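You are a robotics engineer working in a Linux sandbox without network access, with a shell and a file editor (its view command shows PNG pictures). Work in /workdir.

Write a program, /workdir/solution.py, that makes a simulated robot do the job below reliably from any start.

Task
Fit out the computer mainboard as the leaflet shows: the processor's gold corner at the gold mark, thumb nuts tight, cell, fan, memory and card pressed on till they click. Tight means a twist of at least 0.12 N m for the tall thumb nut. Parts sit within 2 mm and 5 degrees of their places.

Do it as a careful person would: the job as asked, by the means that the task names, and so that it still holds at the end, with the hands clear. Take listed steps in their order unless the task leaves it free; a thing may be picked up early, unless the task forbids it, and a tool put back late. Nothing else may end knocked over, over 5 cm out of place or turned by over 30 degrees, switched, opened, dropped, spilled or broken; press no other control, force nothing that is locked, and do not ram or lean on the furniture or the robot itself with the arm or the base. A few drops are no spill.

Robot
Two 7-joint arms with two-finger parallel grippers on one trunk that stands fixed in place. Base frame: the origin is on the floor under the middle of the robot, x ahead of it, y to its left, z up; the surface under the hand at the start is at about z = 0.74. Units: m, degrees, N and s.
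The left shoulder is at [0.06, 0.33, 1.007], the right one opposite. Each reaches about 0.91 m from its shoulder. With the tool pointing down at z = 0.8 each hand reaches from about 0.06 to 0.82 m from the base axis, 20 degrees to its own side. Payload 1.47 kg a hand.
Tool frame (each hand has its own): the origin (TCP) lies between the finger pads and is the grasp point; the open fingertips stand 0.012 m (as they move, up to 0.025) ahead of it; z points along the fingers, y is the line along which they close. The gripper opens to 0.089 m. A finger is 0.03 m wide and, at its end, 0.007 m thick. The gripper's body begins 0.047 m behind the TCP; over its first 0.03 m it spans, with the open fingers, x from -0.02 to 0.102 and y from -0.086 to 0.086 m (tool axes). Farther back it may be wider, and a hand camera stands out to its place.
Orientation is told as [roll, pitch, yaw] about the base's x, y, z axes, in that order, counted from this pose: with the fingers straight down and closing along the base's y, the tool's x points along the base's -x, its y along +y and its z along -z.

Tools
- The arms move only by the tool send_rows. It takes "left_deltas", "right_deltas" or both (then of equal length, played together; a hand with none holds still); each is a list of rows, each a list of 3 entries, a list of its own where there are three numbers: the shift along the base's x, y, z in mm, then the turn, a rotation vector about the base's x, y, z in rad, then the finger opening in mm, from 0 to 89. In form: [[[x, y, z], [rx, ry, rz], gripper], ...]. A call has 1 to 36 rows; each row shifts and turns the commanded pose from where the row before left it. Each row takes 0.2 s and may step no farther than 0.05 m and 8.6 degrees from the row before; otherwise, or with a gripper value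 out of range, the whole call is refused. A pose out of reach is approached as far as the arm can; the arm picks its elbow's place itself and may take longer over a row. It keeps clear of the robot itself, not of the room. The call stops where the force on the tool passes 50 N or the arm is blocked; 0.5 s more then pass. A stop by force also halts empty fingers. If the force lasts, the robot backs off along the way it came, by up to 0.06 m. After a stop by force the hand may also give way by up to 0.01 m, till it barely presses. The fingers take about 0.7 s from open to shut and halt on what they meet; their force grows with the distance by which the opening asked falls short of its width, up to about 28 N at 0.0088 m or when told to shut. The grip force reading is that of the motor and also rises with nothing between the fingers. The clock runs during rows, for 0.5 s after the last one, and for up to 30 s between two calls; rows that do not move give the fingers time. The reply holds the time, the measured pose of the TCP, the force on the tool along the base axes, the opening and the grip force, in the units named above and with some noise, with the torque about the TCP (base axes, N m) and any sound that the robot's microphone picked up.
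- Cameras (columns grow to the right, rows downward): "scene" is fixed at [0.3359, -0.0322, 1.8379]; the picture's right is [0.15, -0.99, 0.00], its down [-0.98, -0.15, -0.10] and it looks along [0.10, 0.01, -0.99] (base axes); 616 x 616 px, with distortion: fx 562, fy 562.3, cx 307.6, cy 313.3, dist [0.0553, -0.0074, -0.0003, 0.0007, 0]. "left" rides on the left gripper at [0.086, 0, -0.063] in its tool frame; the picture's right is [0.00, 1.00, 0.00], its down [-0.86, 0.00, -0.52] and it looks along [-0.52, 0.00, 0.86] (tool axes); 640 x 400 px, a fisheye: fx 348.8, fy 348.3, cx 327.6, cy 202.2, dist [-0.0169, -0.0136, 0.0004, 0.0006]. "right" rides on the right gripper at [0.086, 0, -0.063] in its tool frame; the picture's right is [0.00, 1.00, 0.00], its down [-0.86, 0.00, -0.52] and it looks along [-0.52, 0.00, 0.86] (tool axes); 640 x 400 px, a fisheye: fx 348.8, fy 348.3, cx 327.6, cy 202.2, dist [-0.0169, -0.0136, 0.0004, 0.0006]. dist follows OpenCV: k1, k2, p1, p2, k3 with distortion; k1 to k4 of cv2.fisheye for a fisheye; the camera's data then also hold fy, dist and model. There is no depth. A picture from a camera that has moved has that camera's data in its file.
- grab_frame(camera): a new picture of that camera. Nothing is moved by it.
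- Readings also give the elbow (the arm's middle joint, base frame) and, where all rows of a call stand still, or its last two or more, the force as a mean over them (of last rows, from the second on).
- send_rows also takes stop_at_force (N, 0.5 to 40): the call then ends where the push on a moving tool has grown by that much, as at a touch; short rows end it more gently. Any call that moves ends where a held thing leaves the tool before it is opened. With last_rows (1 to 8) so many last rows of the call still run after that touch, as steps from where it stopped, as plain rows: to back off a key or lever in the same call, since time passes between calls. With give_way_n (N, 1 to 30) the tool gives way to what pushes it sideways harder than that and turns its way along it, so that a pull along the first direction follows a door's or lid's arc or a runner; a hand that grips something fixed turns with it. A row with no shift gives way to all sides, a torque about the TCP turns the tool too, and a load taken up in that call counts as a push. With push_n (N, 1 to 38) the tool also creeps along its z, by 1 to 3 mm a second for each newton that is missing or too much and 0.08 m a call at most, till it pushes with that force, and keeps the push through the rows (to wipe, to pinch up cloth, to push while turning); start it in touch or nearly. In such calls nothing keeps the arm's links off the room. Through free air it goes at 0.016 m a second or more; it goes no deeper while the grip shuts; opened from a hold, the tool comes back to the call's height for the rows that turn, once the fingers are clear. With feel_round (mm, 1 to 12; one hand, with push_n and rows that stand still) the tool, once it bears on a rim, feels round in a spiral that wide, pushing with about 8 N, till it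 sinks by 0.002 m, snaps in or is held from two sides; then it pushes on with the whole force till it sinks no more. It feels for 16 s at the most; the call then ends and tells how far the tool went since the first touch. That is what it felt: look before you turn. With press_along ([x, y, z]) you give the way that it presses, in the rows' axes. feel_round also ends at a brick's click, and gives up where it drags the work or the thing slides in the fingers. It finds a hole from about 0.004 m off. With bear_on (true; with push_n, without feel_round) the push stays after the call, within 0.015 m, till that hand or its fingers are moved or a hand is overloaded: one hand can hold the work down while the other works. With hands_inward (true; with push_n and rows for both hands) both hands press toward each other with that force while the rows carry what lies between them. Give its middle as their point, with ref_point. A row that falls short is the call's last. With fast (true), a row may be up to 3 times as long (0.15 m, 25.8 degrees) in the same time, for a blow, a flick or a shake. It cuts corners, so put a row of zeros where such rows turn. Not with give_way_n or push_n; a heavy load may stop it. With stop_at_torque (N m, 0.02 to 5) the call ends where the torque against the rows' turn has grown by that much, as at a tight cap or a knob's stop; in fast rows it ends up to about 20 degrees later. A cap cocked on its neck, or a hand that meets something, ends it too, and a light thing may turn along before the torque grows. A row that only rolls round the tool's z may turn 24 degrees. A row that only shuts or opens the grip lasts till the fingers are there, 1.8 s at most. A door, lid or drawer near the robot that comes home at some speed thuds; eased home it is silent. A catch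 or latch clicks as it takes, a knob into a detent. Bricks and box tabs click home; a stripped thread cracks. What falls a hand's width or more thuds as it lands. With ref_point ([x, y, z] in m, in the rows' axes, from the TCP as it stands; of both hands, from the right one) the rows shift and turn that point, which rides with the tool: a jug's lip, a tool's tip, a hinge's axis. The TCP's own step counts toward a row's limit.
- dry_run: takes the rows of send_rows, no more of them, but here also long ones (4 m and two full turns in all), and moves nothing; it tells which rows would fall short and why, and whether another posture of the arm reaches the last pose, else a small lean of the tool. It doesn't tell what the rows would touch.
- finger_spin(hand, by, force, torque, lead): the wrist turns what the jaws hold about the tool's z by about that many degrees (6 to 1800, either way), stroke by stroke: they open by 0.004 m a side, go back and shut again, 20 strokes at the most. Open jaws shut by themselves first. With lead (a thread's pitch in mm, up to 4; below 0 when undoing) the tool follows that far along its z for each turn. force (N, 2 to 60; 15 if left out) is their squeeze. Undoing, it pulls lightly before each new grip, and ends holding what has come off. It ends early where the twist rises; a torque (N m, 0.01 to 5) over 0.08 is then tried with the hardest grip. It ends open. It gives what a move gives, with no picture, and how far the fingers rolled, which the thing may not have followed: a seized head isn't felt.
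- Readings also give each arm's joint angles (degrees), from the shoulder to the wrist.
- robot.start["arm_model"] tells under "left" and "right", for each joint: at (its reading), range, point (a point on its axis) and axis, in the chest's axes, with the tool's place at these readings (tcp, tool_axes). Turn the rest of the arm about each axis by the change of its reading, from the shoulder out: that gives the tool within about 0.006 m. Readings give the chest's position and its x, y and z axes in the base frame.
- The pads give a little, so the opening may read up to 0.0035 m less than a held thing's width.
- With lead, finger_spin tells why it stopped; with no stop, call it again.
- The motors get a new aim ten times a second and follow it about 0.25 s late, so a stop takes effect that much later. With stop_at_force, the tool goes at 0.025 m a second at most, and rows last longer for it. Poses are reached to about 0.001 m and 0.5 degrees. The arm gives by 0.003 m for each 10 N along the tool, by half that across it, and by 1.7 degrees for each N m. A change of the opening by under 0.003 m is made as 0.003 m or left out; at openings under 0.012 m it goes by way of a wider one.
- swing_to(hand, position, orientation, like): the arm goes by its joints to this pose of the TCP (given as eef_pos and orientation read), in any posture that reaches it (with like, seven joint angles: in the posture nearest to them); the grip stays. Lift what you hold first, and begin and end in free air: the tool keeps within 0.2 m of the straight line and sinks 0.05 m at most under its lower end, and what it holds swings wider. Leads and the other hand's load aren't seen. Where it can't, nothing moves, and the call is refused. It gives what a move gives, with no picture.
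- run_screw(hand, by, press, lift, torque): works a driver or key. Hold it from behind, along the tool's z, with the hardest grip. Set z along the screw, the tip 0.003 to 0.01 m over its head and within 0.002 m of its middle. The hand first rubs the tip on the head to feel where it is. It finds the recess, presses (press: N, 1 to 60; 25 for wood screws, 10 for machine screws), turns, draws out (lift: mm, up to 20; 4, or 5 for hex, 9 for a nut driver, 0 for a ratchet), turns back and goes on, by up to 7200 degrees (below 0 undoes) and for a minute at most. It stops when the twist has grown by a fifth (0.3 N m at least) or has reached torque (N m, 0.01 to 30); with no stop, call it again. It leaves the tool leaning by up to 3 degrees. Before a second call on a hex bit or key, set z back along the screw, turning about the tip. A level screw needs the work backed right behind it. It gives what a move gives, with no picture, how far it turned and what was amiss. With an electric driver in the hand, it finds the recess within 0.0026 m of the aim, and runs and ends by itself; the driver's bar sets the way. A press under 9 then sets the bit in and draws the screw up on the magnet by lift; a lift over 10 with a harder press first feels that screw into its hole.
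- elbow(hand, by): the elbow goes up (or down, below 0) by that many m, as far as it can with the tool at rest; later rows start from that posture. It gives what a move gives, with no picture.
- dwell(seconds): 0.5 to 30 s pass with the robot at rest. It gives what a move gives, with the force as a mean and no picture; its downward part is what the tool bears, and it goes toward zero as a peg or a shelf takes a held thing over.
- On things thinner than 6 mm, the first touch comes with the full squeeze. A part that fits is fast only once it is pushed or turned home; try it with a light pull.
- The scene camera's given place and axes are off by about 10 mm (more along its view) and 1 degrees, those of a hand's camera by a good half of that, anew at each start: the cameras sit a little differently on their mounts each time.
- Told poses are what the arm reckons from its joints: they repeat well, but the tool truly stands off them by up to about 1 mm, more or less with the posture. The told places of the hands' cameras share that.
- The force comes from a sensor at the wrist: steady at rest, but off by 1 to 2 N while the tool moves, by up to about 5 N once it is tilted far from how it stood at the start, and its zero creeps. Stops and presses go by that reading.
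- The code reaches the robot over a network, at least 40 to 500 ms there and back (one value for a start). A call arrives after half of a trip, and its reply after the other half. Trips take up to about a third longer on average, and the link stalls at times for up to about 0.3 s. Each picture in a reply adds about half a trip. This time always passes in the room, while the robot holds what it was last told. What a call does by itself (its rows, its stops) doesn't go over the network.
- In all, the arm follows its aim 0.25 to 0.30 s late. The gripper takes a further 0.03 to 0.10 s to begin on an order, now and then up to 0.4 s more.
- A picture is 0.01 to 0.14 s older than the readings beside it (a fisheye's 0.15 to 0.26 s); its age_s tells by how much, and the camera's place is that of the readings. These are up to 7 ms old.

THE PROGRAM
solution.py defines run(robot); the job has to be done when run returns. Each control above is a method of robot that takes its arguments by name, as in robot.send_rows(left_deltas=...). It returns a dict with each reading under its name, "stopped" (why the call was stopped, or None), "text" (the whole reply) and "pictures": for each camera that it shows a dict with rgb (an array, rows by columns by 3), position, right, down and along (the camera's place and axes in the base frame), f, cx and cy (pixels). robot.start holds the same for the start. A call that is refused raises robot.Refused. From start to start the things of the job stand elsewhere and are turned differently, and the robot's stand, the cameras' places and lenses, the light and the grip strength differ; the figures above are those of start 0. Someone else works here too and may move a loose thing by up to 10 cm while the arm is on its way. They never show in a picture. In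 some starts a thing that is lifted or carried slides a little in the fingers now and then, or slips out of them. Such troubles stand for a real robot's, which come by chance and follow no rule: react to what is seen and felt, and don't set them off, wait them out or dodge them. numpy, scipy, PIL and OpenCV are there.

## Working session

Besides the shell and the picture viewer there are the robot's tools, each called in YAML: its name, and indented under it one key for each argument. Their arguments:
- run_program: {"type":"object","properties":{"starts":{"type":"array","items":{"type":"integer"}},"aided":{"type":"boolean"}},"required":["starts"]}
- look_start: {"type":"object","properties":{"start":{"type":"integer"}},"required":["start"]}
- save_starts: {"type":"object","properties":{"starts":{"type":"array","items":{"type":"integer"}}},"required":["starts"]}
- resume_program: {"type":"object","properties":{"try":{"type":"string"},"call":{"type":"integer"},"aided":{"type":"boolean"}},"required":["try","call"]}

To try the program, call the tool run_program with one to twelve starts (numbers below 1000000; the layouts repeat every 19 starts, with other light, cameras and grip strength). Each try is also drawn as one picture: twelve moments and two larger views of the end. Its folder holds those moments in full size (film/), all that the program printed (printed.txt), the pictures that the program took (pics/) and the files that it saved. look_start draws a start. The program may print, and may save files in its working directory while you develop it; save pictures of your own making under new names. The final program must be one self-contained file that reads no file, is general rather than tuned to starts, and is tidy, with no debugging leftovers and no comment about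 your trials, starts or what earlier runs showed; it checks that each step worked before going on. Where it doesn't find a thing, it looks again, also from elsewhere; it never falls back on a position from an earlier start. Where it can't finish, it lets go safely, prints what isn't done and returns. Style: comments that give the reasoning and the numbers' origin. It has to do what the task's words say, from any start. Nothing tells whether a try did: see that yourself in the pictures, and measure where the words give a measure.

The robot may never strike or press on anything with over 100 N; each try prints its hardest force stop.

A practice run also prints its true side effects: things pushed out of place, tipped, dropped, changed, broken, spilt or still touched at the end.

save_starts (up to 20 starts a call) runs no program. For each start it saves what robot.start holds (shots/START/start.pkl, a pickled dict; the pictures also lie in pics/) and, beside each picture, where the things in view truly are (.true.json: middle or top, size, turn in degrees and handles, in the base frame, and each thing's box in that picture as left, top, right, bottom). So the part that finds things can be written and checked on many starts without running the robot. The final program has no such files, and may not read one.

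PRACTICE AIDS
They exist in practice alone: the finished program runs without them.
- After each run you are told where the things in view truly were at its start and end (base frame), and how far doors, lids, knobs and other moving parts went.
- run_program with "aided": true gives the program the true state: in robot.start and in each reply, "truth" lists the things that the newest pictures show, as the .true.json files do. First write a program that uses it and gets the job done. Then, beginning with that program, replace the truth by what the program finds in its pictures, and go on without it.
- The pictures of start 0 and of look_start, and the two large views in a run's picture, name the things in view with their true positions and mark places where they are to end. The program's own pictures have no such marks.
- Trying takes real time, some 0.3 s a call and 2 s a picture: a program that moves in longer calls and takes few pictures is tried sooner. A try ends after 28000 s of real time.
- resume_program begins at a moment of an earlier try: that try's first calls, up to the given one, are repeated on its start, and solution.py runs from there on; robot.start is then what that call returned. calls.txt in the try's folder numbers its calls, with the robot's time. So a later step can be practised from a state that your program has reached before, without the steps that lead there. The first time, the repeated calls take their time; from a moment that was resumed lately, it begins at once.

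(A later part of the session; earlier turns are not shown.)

```bash
cd /workdir; sed -n 1,75p src/30_models.py | cut -c1-160; for r in 041_start303 041_start286; do grep -n "examine memory\|note True memory\|NUDGE\|FORCE" runs/$r/log.txt | tail -22 | cut -c1-230; echo; done; sed -n 100,160p devrun.py
```

```text
# ---------------------------------------------------------------------------
# The things, as measured in calibrated close-ups
# ---------------------------------------------------------------------------

TABLE_Z = 740.0
TRAY = 16.4  # from the table to the board's green top, whose middle is the board's origin
SOCKET = np.array([-18.0, 32.0])
STUDS = [SOCKET + (x, y) for y in (37.5, -37.5) for x in (37.5, -37.5)]
STUD_TOP = 26.0
HOLDER = np.array([-58.0, -42.0])
MEMORY_SLOTS = (54.0, 73.0)
CARD_SLOT = -78.0


def board_shape():
    shape = Shape(box(-106, 106, -106, 106, -TRAY, 0), box(-95, -78, -12, 85, 0, 27), box(83, 94, -31, 23, 0, 12),
                  box(-20, 14, -52, -28, 0, 8), box(-72, -64, 6, 59, 0, 7), box(-47, 9, 79, 87, 0, 5),
                  box(-71, 25, -82, -74, 0, 7), box(33, 47, -79, -57, 0, 6.5), box(-38, 2, 12, 52, 0, 2.9),
                  *(box(x - 2, x + 2, -49, -35, 0, 2.4) for x in (-68, -48)),
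                  *(box(-66, -50, y - 3, y + 3, 0, 2.4) for y in (-51, -33)),
                  *(box(x - 3.6, x + 3.6, -50, 95, 0, 6.2) for x in MEMORY_SLOTS),
                  *(box(x - 2.5, x + 2.5, y - 2.5, y + 2.5, 0, STUD_TOP) for x, y in STUDS))
    shape.prism(square(0, 0, 94.8), -1.6, 0, GREEN, 6)
    shape.patch([(-49.2, 0.8), (-37.5, 0.8), (-49.2, 12.5)], 0, GOLD, 1.5)
    shape.patch(square(*SOCKET, 17.7), 3.1, GOLD, 2.5).patch(square(*SOCKET, 5.5), 3.1, -GOLD)
    shape.prism(circle(*HOLDER, 12.1), 0, 2.9, -GREEN).patch(rect(-63.2, -52.8, -44.2, -39.8), 1, LIGHT, 1.5)
    for x, y in [(-68, 10 + 9 * k) for k in range(6)] + [(36, -60), (44, -68), (36, -76)]:
        shape.patch(circle(x, y, 3.15, 12), 6.5, LIGHT)
    for chip in square(62, -77, 7), rect(74, 81, -80, -72), rect(22, 32, -44, -36), square(-79.5, -55.5, 4.5):
        shape.prism(chip, 0, 0.8, -GREEN)
    shape.patch(rect(83.3, 93.6, -30.5, 22.5), 11.8, LIGHT, 3)
    for x in MEMORY_SLOTS:
        shape.patch(rect(x - 3.75, x + 3.75, 90.7, 95.1), 9.6, LIGHT, 1.5)
    shape.patch(rect(-70.7, -66.4, -81.8, -74.2), 9.6, LIGHT, 1.5)
    shape.prism(rect(-66.4, 24.9, -81.7, -74.3), 0, 6.7, BLUE, 4).prism(rect(-20.2, 14.1, -51.7, -28.3), 0, 8, BLUE, 3)
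    return shape


BOARD = board_shape()


# Each part has its origin in the middle of its foot, and the board's axes when it is fitted.


def processor_shape():
    shape = Shape(box(-18.75, 18.75, -18.75, 18.75, 0, 1.3), box(-15, 15, -15, 15, 0, 4.4))
    shape.prism(square(0, 0, 18.75), 0, 1.3, GREEN).patch(square(0, 0, 15.1), 4.4, LIGHT)
    shape.add(Shape().patch(square(0, 0, 18.75), 0, ANY), over(0))
    shape.patch([(-14, -14), (-6, -14), (-14, -6)], 4.4, GOLD, 1)
    return shape.patch([(-18.8, -18.8), (-9, -18.8), (-18.8, -9)], 1.3, GOLD, 1.5)


def cell_shape():
    face = Shape().patch(circle(0, 0, 10.1), 3.2, ANY)
    return Shape(*disc(10, 0, 3.2)).add(face, np.eye(4)).add(face, over(3.2))


def spacer_shape():
    end = Shape().patch(circle(0, 0, 6.05, 16), 12, ANY).patch(circle(0, 0, 2.7, 16), 12, DARK)
    return Shape(*disc(6, 0, 12)).add(end, np.eye(4)).add(end, over(12)).prism(circle(0, 0, 6, 16), 0, 12, ANY, 3)


def sink_shape():
    shape = Shape(box(-28, 28, -28, 28, 0, 33.6)).prism(rect(-27.6, 27.6, -28, 28), 6.3, 33.6, ANY, 4)
    for x in (-13.75, 0, 13.75):  # three of the 21 fins, to tell which way they run
        shape.patch(rect(x - 0.7, x + 0.7, -14, 14), 33.6, LIGHT, 4)
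    corner = Shape(box(31, 44, 31, 44, 4.6, 6.3), box(26, 35, 26, 35, 4.6, 6.3), box(20.3, 23.7, 20.3, 23.7, 33, 39))
    corner.patch(circle(37.5, 37.5, 2.95, 12), 6.3, ANY).patch(circle(37.5, 37.5, 7, 16), 6.3, ANY)
    corner.prism(circle(22, 22, 1.7, 8), 33.6, 37.5, RED, 1.2)
    for quarter in range(4):
        shape.add(corner, turn(z=90 * quarter))
    return shape


def fan_shape():
2416:#1790 t=4065 L send_ 11 rows [12.2 -0.5  1.5] 0deg g88.0 {'stop_at_force': 5} -> [580.9, 30.5, 781.2] [0.1, -0.2, 179.7] F [0.2, -0.5, -0.2] T [0.08, 0.13, -0.04] o88.0 0.0 q [30, 38, 0, 95, 0, 47, 29] ['stopped in row 6 (lef
2429:@ note True memory stick [658.3 -29.5 758.1] yaw -93.8 tilt 50.5 share 0.81 ev 194 rest 9B TRUE-mid [ 0.9  0.6 -0.8] tilt 50 yaw -94.0
2431:@ PLAN NUDGE memory stick [658.3 -29.5 758.1] yaw -93.8 tilt 50.5 share 0.81 ev 194 rest 9B TRUE-mid [ 0.9  0.6 -0.8] tilt 50 yaw -94.0 1s
2440:@ examine memory stick [658.4 -29.5 758. ] yaw -93.8 tilt 50.3 share 0.80 ev 193 rest 12B TRUE-mid [ 0.8  0.6 -0.7] tilt 50 yaw -94.0 moved [ 0.  -0.  -0.1] 2s
2441:@ PLAN NUDGE memory stick [658.4 -29.5 758. ] yaw -93.8 tilt 50.3 share 0.80 ev 193 rest 12B TRUE-mid [ 0.8  0.6 -0.7] tilt 50 yaw -94.0 1s
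2460:@ note True memory stick [657.6 -29.4 758.7] yaw -93.6 tilt 51.0 share 0.82 ev 197 rest 9B TRUE-mid [ 1.6  0.4 -1.2] tilt 50 yaw -94.0
2520:@ note True memory stick [657.5 -29.6 758.2] yaw -93.8 tilt 50.9 share 0.81 ev 193 rest 9B TRUE-mid [ 1.7  0.6 -0.7] tilt 50 yaw -94.0
2522:@ PLAN NUDGE memory stick [657.5 -29.6 758.2] yaw -93.8 tilt 50.9 share 0.81 ev 193 rest 9B TRUE-mid [ 1.7  0.6 -0.7] tilt 50 yaw -94.0 103s
2531:@ examine memory stick [657.5 -29.6 758.1] yaw -93.8 tilt 50.8 share 0.81 ev 192 rest 12B TRUE-mid [ 1.7  0.6 -0.7] tilt 50 yaw -94.0 moved [ 0. -0. -0.] 2s
2532:@ PLAN NUDGE memory stick [657.5 -29.6 758.1] yaw -93.8 tilt 50.8 share 0.81 ev 192 rest 12B TRUE-mid [ 1.7  0.6 -0.7] tilt 50 yaw -94.0 1s
2537:#1890 t=4333 R send_ 10 rows [11.7  0.3 -1.1] 0deg g0.0 {'stop_at_force': 5} -> [591.4, -16.1, 803.3] [-0.2, 0.1, -89.8] F [-1.6, -0.5, 1.4] T [0.04, 0.04, 0.03] o0.0 20.4 q [30, 39, 1, 89, 0, 52, -60] ['stopped in row 7 (rig
2551:@ note True memory stick [658.  -29.6 759.2] yaw -93.6 tilt 52.7 share 0.81 ev 198 rest 9B TRUE-mid [ 1.1  0.3 -1.3] tilt 52 yaw -94.0
2618:@ note True memory stick [658.2 -29.8 758.8] yaw -93.7 tilt 52.7 share 0.81 ev 194 rest 9B TRUE-mid [ 0.9  0.5 -0.9] tilt 52 yaw -94.0
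2620:@ PLAN NUDGE memory stick [658.2 -29.8 758.8] yaw -93.7 tilt 52.7 share 0.81 ev 194 rest 9B TRUE-mid [ 0.9  0.5 -0.9] tilt 52 yaw -94.0 120s
2629:@ examine memory stick [658.3 -29.7 758.7] yaw -93.8 tilt 52.6 share 0.81 ev 193 rest 12B TRUE-mid [ 0.9  0.5 -0.9] tilt 52 yaw -94.0 moved [ 0. -0. -0.] 2s
2632:@ PLAN NUDGE memory stick [658.3 -29.7 758.7] yaw -93.8 tilt 52.6 share 0.81 ev 193 rest 12B TRUE-mid [ 0.9  0.5 -0.9] tilt 52 yaw -94.0 1s
2651:@ note True memory stick [658.3 -29.7 759.1] yaw -93.7 tilt 55.7 share 0.81 ev 177 rest 9B TRUE-mid [ 0.8  0.9 -0.5] tilt 56 yaw -94.0
2662:@ note True memory stick [650.9   9.5 778.8] yaw -93.6 tilt 9.7 share 0.68 ev 29 rest 7B TRUE-mid [ 10.6  -2.7 -21.3] tilt 14 yaw -94.0
2673:@ examine memory stick [651.2   9.9 777. ] yaw -93.6 tilt 10.2 share 0.69 ev 30 rest 11B TRUE-mid [  9.5  -2.9 -19.5] tilt 14 yaw -94.0 moved [ 1.1  0.2 -1.9] 2s
2766:@ note True memory stick [658.3 -29.8 759. ] yaw -94.0 tilt 56.3 share 0.80 ev 171 rest 9B TRUE-mid [ 0.8  0.9 -0.3] tilt 56 yaw -94.0
2777:@ note True memory stick [658.1 -29.6 759.9] yaw -93.5 tilt 56.2 share 0.82 ev 183 rest 9B TRUE-mid [ 1.   0.7 -1.2] tilt 56 yaw -94.0
2815:#2124 t=4939 R send_ 20 rows [  0.1   0.4 -12.4] 0deg g17.9 {'stop_at_force': 3} -> [430.8, -5.0, 770.5] [0.0, 8.9, -135.1] F [1.0, -0.1, 1.0] T [-0.04, 0.1, 0.03] o27.9 25.3 q [40, 20, 1, 132, 0, 20, -4] ['stopped in row 15 

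1503:#1138 t=2694 R send_ 24 rows [-32.1  -0.2   1.2] 0deg g0.0 {'stop_at_force': 5} -> [709.0, -111.0, 791.0] [0.5, -0.1, -90.0] F [3.3, 0.8, -0.6] T [-0.12, 0.14, 0.01] o0.0 23.4 q [18, 55, 1, 64, -1, 61, -71] ['stopped in row 1
1517:@ note True memory stick [ 637.  -126.4  770.4] yaw -90.6 tilt 100.2 share 0.66 ev 118 rest 8B TRUE-mid [-0.1 -0.1 -0.5] tilt 101 yaw 90.0
1529:@ note True memory stick [ 636.9 -126.4  769.7] yaw -89.3 tilt 98.6 share 0.68 ev 124 rest 11B TRUE-mid [-0.1 -0.2 -0.2] tilt 101 yaw 90.0
1532:@ PLAN NUDGE memory stick [ 637.  -126.4  770.4] yaw -90.6 tilt 100.2 share 0.66 ev 118 rest 8B TRUE-mid [-0.1 -0.1 -0.5] tilt 101 yaw 90.0 1s
1539:@ examine memory stick [ 637.  -126.6  770. ] yaw 91.9 tilt 99.5 share 0.76 ev 196 rest 9B TRUE-mid [-0.1  0.1 -0.3] tilt 101 yaw 90.0 moved [-0.1 -0.2 -0.2] 3s
1540:@ PLAN NUDGE memory stick [ 637.  -126.6  770. ] yaw 91.9 tilt 99.5 share 0.76 ev 196 rest 9B TRUE-mid [-0.1  0.1 -0.3] tilt 101 yaw 90.0 1s
1547:#1170 t=2816 R send_ 24 rows [-32.2   0.4  -1.6] 0deg g40.0 {'stop_at_force': 5} -> [713.3, -110.9, 790.9] [-0.3, -0.1, 90.0] F [4.2, 0.4, 0.4] T [-0.1, 0.03, 0.04] o40.9 0.2 q [19, 56, -1, 62, 1, 62, 108] ['stopped in row 22
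1561:@ note True memory stick [ 634.6 -131.9  776.2] yaw 90.6 tilt 109.8 share 0.87 ev 205 rest 9B TRUE-mid [-0.6  0.2 -0.5] tilt 110 yaw 90.0
1563:@ PLAN NUDGE memory stick [ 634.6 -131.9  776.2] yaw 90.6 tilt 109.8 share 0.87 ev 205 rest 9B TRUE-mid [-0.6  0.2 -0.5] tilt 110 yaw 90.0 1s
1572:@ examine memory stick [ 634.7 -131.8  776.5] yaw 89.8 tilt 110.5 share 0.89 ev 278 rest 9B TRUE-mid [-0.7  0.3 -0.6] tilt 110 yaw 90.0 moved [ 0.1 -0.   0.1] 2s
1573:@ PLAN NUDGE memory stick [ 634.7 -131.8  776.5] yaw 89.8 tilt 110.5 share 0.89 ev 278 rest 9B TRUE-mid [-0.7  0.3 -0.6] tilt 110 yaw 90.0 1s
1578:#1193 t=2892 R send_ 14 rows [-16.4   4.5   0.8] 0deg g0.0 {'stop_at_force': 5} -> [715.1, -138.1, 785.0] [0.1, 0.6, 164.6] F [2.0, 0.6, 0.1] T [-0.12, 0.09, -0.01] o0.0 22.7 q [16, 55, 0, 65, -1, 60, 32] ['stopped in row 7 (
1592:@ note True memory stick [ 634.6 -131.   776.1] yaw 90.3 tilt 109.9 share 0.87 ev 202 rest 9B TRUE-mid [-0.4  0.3 -0.4] tilt 111 yaw 90.0
1594:@ PLAN NUDGE memory stick [ 634.6 -131.   776.1] yaw 90.3 tilt 109.9 share 0.87 ev 202 rest 9B TRUE-mid [-0.4  0.3 -0.4] tilt 111 yaw 90.0 1s
1603:@ examine memory stick [ 634.8 -131.   776.3] yaw 89.1 tilt 110.2 share 0.93 ev 422 rest 9B TRUE-mid [-0.5  0.3 -0.5] tilt 111 yaw 90.0 moved [ 0.2 -0.   0.1] 3s
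1604:@ PLAN NUDGE memory stick [ 634.8 -131.   776.3] yaw 89.1 tilt 110.2 share 0.93 ev 422 rest 9B TRUE-mid [-0.5  0.3 -0.5] tilt 111 yaw 90.0 1s
1609:#1216 t=2969 R send_ 14 rows [-17.    4.7   0.8] 0deg g88.0 {'stop_at_force': 5} -> [727.2, -90.9, 773.2] [0.3, 0.5, 165.5] F [2.1, 0.8, -0.2] T [-0.13, 0.15, 0.04] o87.7 0.1 q [19, 64, 1, 49, -2, 66, 35] ['stopped in row 9 (
1623:@ note True memory stick [ 634.8 -130.4  775.9] yaw 89.9 tilt 109.9 share 0.86 ev 196 rest 9B TRUE-mid [-0.4 -0.2 -0.2] tilt 111 yaw 90.0
1627:@ PLAN NUDGE memory stick [ 634.8 -130.4  775.9] yaw 89.9 tilt 109.9 share 0.86 ev 196 rest 9B TRUE-mid [-0.4 -0.2 -0.2] tilt 111 yaw 90.0 1s
1636:@ examine memory stick [ 634.6 -130.4  776. ] yaw 88.9 tilt 110.5 share 0.86 ev 297 rest 9B TRUE-mid [-0.2 -0.2 -0.1] tilt 111 yaw 90.0 moved [-0.1 -0.  -0.1] 3s
1637:@ PLAN NUDGE memory stick [ 634.6 -130.4  776. ] yaw 88.9 tilt 110.5 share 0.86 ev 297 rest 9B TRUE-mid [-0.2 -0.2 -0.1] tilt 111 yaw 90.0 1s
1642:#1239 t=3048 R send_ 14 rows [-16.6   4.5  -1.5] 0deg g40.0 {'stop_at_force': 5} -> [709.5, -158.6, 786.8] [0.1, -0.4, -15.3] F [1.8, 0.6, 0.1] T [-0.12, 0.13, -0.05] o40.3 0.1 q [15, 52, 0, 70, 0, 58, -150] ['stopped in row 

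        for name,count in CFG['order'][START%len(CFG['order'])]:
            kind=[k for k in SEATS if k.name==name][0]; j.board_views=j.look_over_board()
            for _ in range(count): j.fit(kind)
    Job.work=work
tighten=Job.tighten
def some_tighten(j,home):
    if S.tightened>=CFG.get('tighten',99): return True
    r=tighten(j,home); S.tightened+=bool(r); return r
Job.tighten=some_tighten

wrap(M,'adjust',after=keep); wrap(Arm,'look',after=seen)
wrap(M,'polish',after=lambda r,c,*a:log('@ polish',ps(r[0]),'%.2f'%r[1],place_of(inv(STATED_MOUNT)@c.mount)))
wrap(Job,'touch_table',after=lambda r,*a:log('@ table %.2f'%r))
wrap(Job,'calibrate',before=lambda j,a:log('@ calibrate',a.name))
wrap(Job,'note',after=lambda r,j,t:log('@ note',r,ts(t)) if t else None)
wrap(Job,'find',after=lambda r,j,k,*a:log('@ find',k.name,r,'%.0fs'%S.cpu) if not r or S.cpu>10 else None)
wrap(Job,'find_on_board',after=lambda r,j,k:log('@ find_on_board',k.name,r,'%.0fs'%S.cpu))
wrap(Job,'look_over_board')
wrap(Job,'survey',before=lambda j,p:log('@ survey',len(p)))
wrap(Job,'seek',before=lambda j,t:log('@ seek',t.kind.name,t.middle))
def chosen(r,j,kind):
    t,p=r; kind=t.kind
    if p is None: return log('@ PLAN NUDGE',ts(t),'%.0fs'%S.cpu)
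    log('@ PLAN',kind.name,t.middle,p.arm.name,gname(kind,p.grip),'> '+gname(kind,p.handover[0]) if p.handover else '','' if p.final else 'STAGE','cost %.1f'%p.cost,'to',place_of(inv(j.scene.board)@p.goal),'%.0fs'%S.cpu,time.strftime('%H:%M:%S'))
wrap(Job,'choose',after=chosen)
wrap(Job,'examine',after=lambda r,j,a,t,h:log('@ examine',ts(r),'moved',r.middle-t.middle,'%.0fs'%S.cpu))
wrap(Job,'sight_board',after=lambda r,j,a,v:log('@ board',ps(j.scene.board),'%.2f of %d'%(share(S.last[1]),S.last[1][0][0]),S.last[0]))
def before_load(j,a,*v): S.before=a.load.pose
def after_load(r,j,a,*v):
    pads=shift(z=tip_z(a.grip.width)-4); d=inv(pads)@a.load.pose@inv(S.before)@pads
    n,m=matches(v[0],a.load.kind.shape,inv(a.camera.mount)@a.load.pose)
    log('@ load%d'%len(v),place_of(d),np.degrees(turn_between(np.eye(4),d)),'%d/%d'%(m,n),'foot',ps(inv(j.scene.board)@a.held.pose),tr(a.held))
wrap(Job,'sight_load',before=before_load,after=after_load)
wrap(Arm,'take_hold',after=lambda r,a,t,g:log('@ hold',r,'%.1f of %.1f'%(a.opening,g.width),place_of(a.load.pose@g.pose) if r else ''))
def foot(a): return ps(inv(S.job.scene.board)@a.held.pose) if a.load else ''
wrap(Arm,'press',before=lambda a,l:log('@ press from',foot(a)),after=lambda r,a,l:log('@ pressed',r,foot(a)))
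wrap(Arm,'release',before=lambda a,o:log('@ release',foot(a)))
wrap(Arm,'steer',after=lambda r,a,p,**k:log('@ lowered',r,foot(a)) if 'insert' in S.stack and k.get('stop_at_force') else None)
wrap(Job,'stroke_for',after=lambda r,j,n:log('@ stroke',r[0].name,gname(NUT,r[1]),len(r[2])))
wrap(Job,'shows_at_home',after=lambda r,j,a,k,p:log('@ IN PLACE',k.name,r,S.last[0],'%d/%d'%tuple(S.last[1][0][::-1]),tr(Thing(k,j.scene.board@p))))
wrap(Job,'attempt',after=lambda r,j,k:log('@ DONE',k.name) if r else None)
wrap(Job,'tighten',after=lambda r,*a:log('@ tightened',r))
M.ATTEMPTS=CFG.get('attempts',30)+CFG.get('stage_n',0)
M.print=lambda *a:log('@ PRINT',*a)
for n in ('pick_up','hand_over','put_down','insert','press_cell','tighten','show_load','nudge'): wrap(Job,n,before=lambda *a,n=n:log('@',n))
def told(e,*a): Exception.__init__(e,*a); log('@ setback',*a)
Setback.__init__=told
init=Job.__init__
def new(j,robot): S.job=j; init(j,robot)
Job.__init__=new
def run(robot):
    S.r=Rec(robot); t=time.time(); pickle.dump({k:v for k,v in robot.start.items() if k!='pictures'},open('start.pkl','wb'))
    try: M.run(S.r)
    except Exception: log('@ CRASH',traceback.format_exc()); print(traceback.format_exc()[-600:])
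    log('@ END left:',{k.name:len(f) for k,f in S.job.free.items() if f},'calls',S.r.n,'%.0f s wall, %.0f s cpu'%(time.time()-t,time.process_time()),'%d MB'%(__import__('resource').getrusage(0).ru_maxrss/1024))
wrap(Job,'has_slid',after=lambda r,*a:log('@ SLID') if r else None)
def slid_by(j,a,e,v):
    p,q=j.load_in(a,e)[0],j.load_in(a,v)[0]; log('@ slid? %.2f mm %.2f deg'%apart(p,q),place_of(q)-place_of(p))
wrap(Job,'has_slid',before=slid_by)
wrap(Job,'reconsider',before=lambda j,k:log('@ reconsider'),after=lambda r,j,k:log('@ reconsidered',[ts(t) for t in j.scene.loose(k)]))
wrap(Job,'pry',before=lambda j,a,t,d:log('@ PRY',a.name,d))
```

```bash
cd /workdir; sed -n 128,196p src/40_arm.py; sed -n 230,277p src/40_arm.py; sed -n 1,100p devrun.py | cut -c1-260; cat ed.py
```

```text
        # A stop or a push moves the commanded pose, too.
        if reply['stopped'] or pushed:
            self.aim = self.pose
        for arm in self, self.partner:
            told = arm is self and 'left the tool' in str(reply['stopped'])
            if arm.load and (arm.opening < arm.grip.least - 1 or told):
                thing, arm.load = arm.held, None
                raise Slipped(thing)
        return reply['stopped']

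    def count_heights_from(self, too_high):
        self.too_high += too_high
        self.pose, self.aim = shift(z=-too_high) @ self.pose, shift(z=-too_high) @ self.aim

    @property
    def held(self):
        return Thing(self.load.kind, self.pose @ self.load.pose)

    @property
    def solids(self):
        return solids(self.pose, gripper(self.opening))

    def solids_at(self, tools):
        """The hand and its load at these poses."""
        if not self.load:
            return solids(tools, gripper(max(self.jaws, self.opening), min(self.jaws, self.opening)))
        return np.concatenate([solids(tools, gripper(self.opening)),
                               solids(tools @ self.load.pose, self.load.kind.shape.boxes)], -3)

    def look(self):
        picture = self.robot.grab_frame(camera=self.name)['pictures'][self.name]
        # The camera's axes are told to more digits than the tool's angles.
        axes = np.transpose([picture[key] for key in ('right', 'down', 'along')])
        tool = self.pose.copy()
        tool[:3, :3] = Rotation.from_matrix(axes).as_matrix() @ STATED_MOUNT[:3, :3].T
        return View(picture, tool, self.opening, self.camera)

    def reaches(self, poses):
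        return np.isfinite(self.chain.solve(poses)[:, 0])

    def raised(self, pose, z):
        """This pose at least so high, and drawn in or out as far as the arm's reach then demands."""
        inward = unit((self.chain.shoulder - place_of(pose)) * [1, 1, 0])
        rise = max(0, z - pose[2, 3]) * UP
        poses = [shift(*(by * inward + rise)) @ pose for by in (0, 10, 25, 50, 90, -30, -70, -120)]
        return poses[self.reaches(poses).argmax()]

    def rows(self, start, end, pace=40.0):
        """The rows of a straight move, with this many mm in each."""
        travel, rotation = place_of(end) - place_of(start), turn_between(start, end)
        count = int(np.ceil(max(norm(travel) / pace, np.degrees(norm(rotation)) / 8, 1e-3)))
        return [[(travel / count).tolist(), (rotation / count).tolist(), self.jaws]] * count

    def still(self, count=1):
        return [[[0, 0, 0], [0, 0, 0], self.jaws]] * count

    def send(self, rows, **options):
        """Plays the rows, and tells whether one of the stops in the options has ended them."""
        for first in range(0, len(rows), 36):
            for travel, rotation, _ in rows[first:first + 36]:
                place = place_of(self.aim)
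                self.aim = shift(*place + travel) @ turn(*np.degrees(rotation)) @ shift(*-place) @ self.aim
            reply = self.robot.send_rows(**{f'{self.name}_deltas': rows[first:first + 36]}, **options)
            if self.read(reply, 'push_n' in options):
                if not options:
                    raise Setback(f'the {self.name} arm was {reply["stopped"]}')
                return True
        return False


    def set_jaws(self, opening):
        self.jaws = float(np.clip(opening, 0, WIDE_OPEN))
        self.read(self.robot.send_rows(**{f'{self.name}_deltas': self.still(3)}))

    def take_hold(self, thing, grip):
        """Shuts the jaws on the thing, and tells whether they found its width."""
        self.set_jaws(grip.shut)
        if not grip.least < self.opening < grip.most:
            return False
        # The jaws centre the thing and square it up; a shift and a turn in their own plane remain.
        miss = inv(self.pose) @ thing.pose @ grip.pose
        miss = shift(miss[0, 3], 0, miss[2, 3]) @ turn(y=np.degrees(np.arctan2(miss[0, 2], miss[2, 2])))
        self.load, self.grip = Thing(thing.kind, miss @ inv(grip.pose)), grip
        return True

    def release(self, opening):
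        self.load = None
        self.set_jaws(opening)

    def leave(self, opening):
        """Lets go of a part that has been set down, and rises clear of it."""
        self.release(opening)
        # Fingertips that stand on the processor's rim would catch its edges and draw it up.
        if self.grip.play < 6:
            self.move(shift(z=3) @ self.pose, pace=1.5)
            self.set_jaws(self.grip.width + 16)
        self.move(shift(z=10) @ self.pose, pace=3)
        self.move(shift(z=HOVER - 10) @ self.aim)

    def press(self, limit):
        """Pushes down till something clicks, or with this force, and tells whether it did."""
        clicks, unloaded, start = self.clicks, self.force, self.pose
        outward = unit((place_of(self.pose) - self.chain.shoulder) * [1, 1, 0])
        for _ in range(25):
            force = self.force - unloaded
            # A part clicks a millimetre or two before it is home, so it is pushed on firmly.
            if force[2] > (16 if self.clicks > clicks else limit):
                break
            # The joints give so that a push downward also pushes outward and tilts the tool, which
            # would jam the part. So the aim gives way to the side force, a fifth of each step goes
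            # inward, and the tilt is taken back.
            down = 3.0 if force[2] > 3 else 1.5
            travel = 0.2 * force * [1, 1, 0] - down * (UP + 0.2 * outward * (force[2] > 2))
            rotation = 0.5 * turn_between(self.pose, start) * [1, 1, 0]
            self.send([[(travel / 2).tolist(), (rotation / 2).tolist(), self.jaws]] * 2 + self.still())
        self.move(self.pose, pace=4)
        return self.clicks > clicks
"""Development wrapper: runs the concatenated sources with logging, and can let parts fall on purpose."""
import os
os.environ['OMP_NUM_THREADS']='1'; os.environ['OPENBLAS_NUM_THREADS']='1'
import glob,sys,types,pickle,time,traceback,functools,json
import numpy as np, cv2
cv2.setNumThreads(1)
np.set_printoptions(precision=1,suppress=True,linewidth=200)
SRC=''.join(open(f).read() for f in sorted(glob.glob('/workdir/src/*.py')))
open('snapshot.py','w').write(SRC)
M=types.ModuleType('main'); sys.modules['main']=M; exec(compile(SRC,os.path.abspath('snapshot.py'),'exec'),M.__dict__)
from main import *
from rec import Rec,log
CFG=json.load(open('/workdir/inject.json'))
try: START=int(os.getcwd().split('start')[-1].split('_')[0])
except ValueError: START=0
RNG=np.random.default_rng(START+CFG.get('seed',0))
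NAMES={PROCESSOR:'processor',CELL:'coin cell',SPACER:'nylon spacer',SINK:'finned heat sink',NUT:'tall thumb nut',FAN:'square fan',STICK:'memory stick',CARD:'network card'}
S=types.SimpleNamespace(r=None,job=None,last=None,stack=[],views=[],drop=None,tightened=0)
def ps(p): return '%s yaw %.1f tilt %.1f'%(place_of(p).round(1),yaw_of(p),tilt_of(p))
def tr(thing):
    T=[t for t in S.r.truth or [] if t['name']==NAMES.get(thing.kind)]
    if not T: return ''
    t=min(T,key=lambda t:norm(np.multiply(t['centre'],1000)-thing.middle))
    return ' TRUE-mid %s tilt %s yaw %s'%((np.multiply(t['centre'],1000)-thing.middle).round(1),t.get('tilt'),t.get('yaw'))
def ri(t): return (t.kind.rests+t.kind.fallen+t.kind.propped).index(t.rest)
def ts(t): return 'None' if t is None else '%s %s share %.2f ev %.0f rest %d%s'%(t.kind.name,ps(t.pose),t.share,t.evidence,ri(t),'B'*t.rest.propped)+tr(t)
def gi(kind,g): return GRIPS[kind].index(g) if g in GRIPS[kind] else -1
def gname(kind,g): return '%s(%s w%.0f c%.1f)'%('g%d'%gi(kind,g) if gi(kind,g)>=0 else 'CLUTCH','FOSM'[g.use],g.width,g.cost)
def wrap(owner,name,before=None,after=None):
    f=getattr(owner,name)
    @functools.wraps(f)
    def g(*a,**k):
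        S.stack.append(name); t=time.process_time()
        try:
            if before: before(*a,**k)
            r=f(*a,**k)
        finally: S.stack.pop()
        S.cpu=time.process_time()-t
        if after: after(r,*a,**k)
        return r
    setattr(owner,name,g)
def keep(r,*a,**k): S.last=r
def seen(v,arm):
    j=S.job
    d=dict(n=S.r.n,arm=arm.name,tool=v.tool,pose=arm.pose,opening=v.opening,mount=arm.camera.mount,balance=arm.camera.balance,stack=list(S.stack),truth=S.r.truth,focus=v.focus,centre=v.centre,dist=v.dist,
        board=j.scene.board,loads={a.name:(a.load.kind.name,a.load.pose,gi(a.load.kind,a.grip),a.pose,a.opening) for a in j.arms if a.load},
        things=[(t.kind.name,t.pose,ri(t)) for t in j.scene.things],mounted=[(k.name,p) for k,p in j.scene.mounted])
    with open('views.pkl','ab') as f: pickle.dump(d,f)

# ---- staged mishaps
swing=Arm.swing
def dropping_swing(arm,joints):
    if arm.load and S.drop is not None and 'put_down' not in S.stack:
        goal=arm.chain.forward(joints[None])[0][0]
        if S.drop[0]=='any' or norm(goal[:2,3]-S.job.scene.board[:2,3])<130:
            part=S.drop[1]; S.drop=None; kind=arm.load.kind
            if swing(arm,arm.joints+part*(joints-arm.joints)):
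                on=(unit((place_of(goal)-place_of(arm.pose))*[1,1,0])*8*(part<0.9)).tolist()
                log('@ DROP',kind.name,'at',place_of(inv(S.job.scene.board)@arm.held.pose))
                S.r.send_rows(**{arm.name+'_deltas':[[on,[0,0,0],arm.jaws]]+[[on,[0,0,0],min(arm.grip.width+20,88)]]*4})
                arm.aim=shift(*np.multiply(on,5))@arm.aim
                arm.send(arm.still(4))
    return swing(arm,joints)
Arm.swing=dropping_swing
pick=Job.pick_up
def pick_and_drop(j,thing,plan):
    pick(j,thing,plan); arm=plan.arm; mode=CFG.get('stage',{}).get(thing.kind.name)
    if 'stage_n' in CFG:
        S.stage=CFG['stage_n']>0 and not plan.handover and plan.final; CFG['stage_n']-=S.stage
    if not mode or not S.stage: return
    S.stage=False; a=RNG.uniform(0,2*np.pi)
    if mode[0]=='lift':
        off=RNG.uniform(*mode[1:3]); arm.move(shift(off*np.cos(a),off*np.sin(a),-HOVER+mode[3])@arm.aim,pace=10)
    else:
        spot=free_spots(j.scene,None)[int(RNG.integers(0,6))]; tool=hand(0,mode[1])
        tool=shift(*spot-apply(tool@arm.load.pose,thing.kind.middle))@tool
        low=min(heights(arm.solids_at(tool))[0]); tool=shift(z=TABLE_Z+2-low)@tool
        j.travel(arm,shift(z=30)@tool); arm.move(tool,pace=5)
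    log('@ DROP',thing.kind.name,'at',place_of(arm.held.pose))
    S.r.send_rows(**{arm.name+'_deltas':[[[0,0,0],[0,0,0],min(arm.grip.width+24,88)]]*4+[[[0,0,10],[0,0,0],min(arm.grip.width+24,88)]]*4})
    arm.aim=shift(z=40)@arm.aim; arm.send(arm.still(4))
Job.pick_up=pick_and_drop
fit=Job.fit
def fit_or_skip(j,kind):
    S.stage=True
    p=CFG.get('p',0); p=p.get(kind.name,p.get('*',0)) if isinstance(p,dict) else p
    S.count=getattr(S,'count',0)+1; p=p*(S.count>=CFG.get('from',0))
    S.drop=(('board',RNG.uniform(*CFG.get('part',(0.45,1)))) if RNG.random()<CFG.get('board',0.7) else ('any',RNG.uniform(0.1,0.7))) if RNG.random()<p else None
    try: fit(j,kind)
    except Unfinished as e:
        if not CFG.get('skip'): raise
        log('@ GIVEUP',kind.name,e); j.withdraw(); j.free[kind].pop(); j.lost.clear(); j.doubted=[]
        for t in j.scene.loose(kind)[len(j.free[kind]):]:
            t.kind=copy.copy(kind); j.scene.things.remove(t); t.kind=kind; j.scene.mounted.append((kind,inv(j.scene.board)@t.pose))
Job.fit=fit_or_skip
if 'order' in CFG:
    def work(j):
        for arm in reversed(j.arms): j.calibrate(arm)
        j.survey(SURVEY)
        for name,count in CFG['order'][START%len(CFG['order'])]:
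def sub(p,*pairs):
    s=open(p).read()
    for a,b in pairs:
        assert s.count(a)==1,(p,a,s.count(a))
        s=s.replace(a,b)
    open(p,'w').write(s)
def between(p,a,b,new):
    s=open(p).read(); i=s.index(a); j=s.index(b,i); open(p,'w').write(s[:i]+new+s[j:])
```

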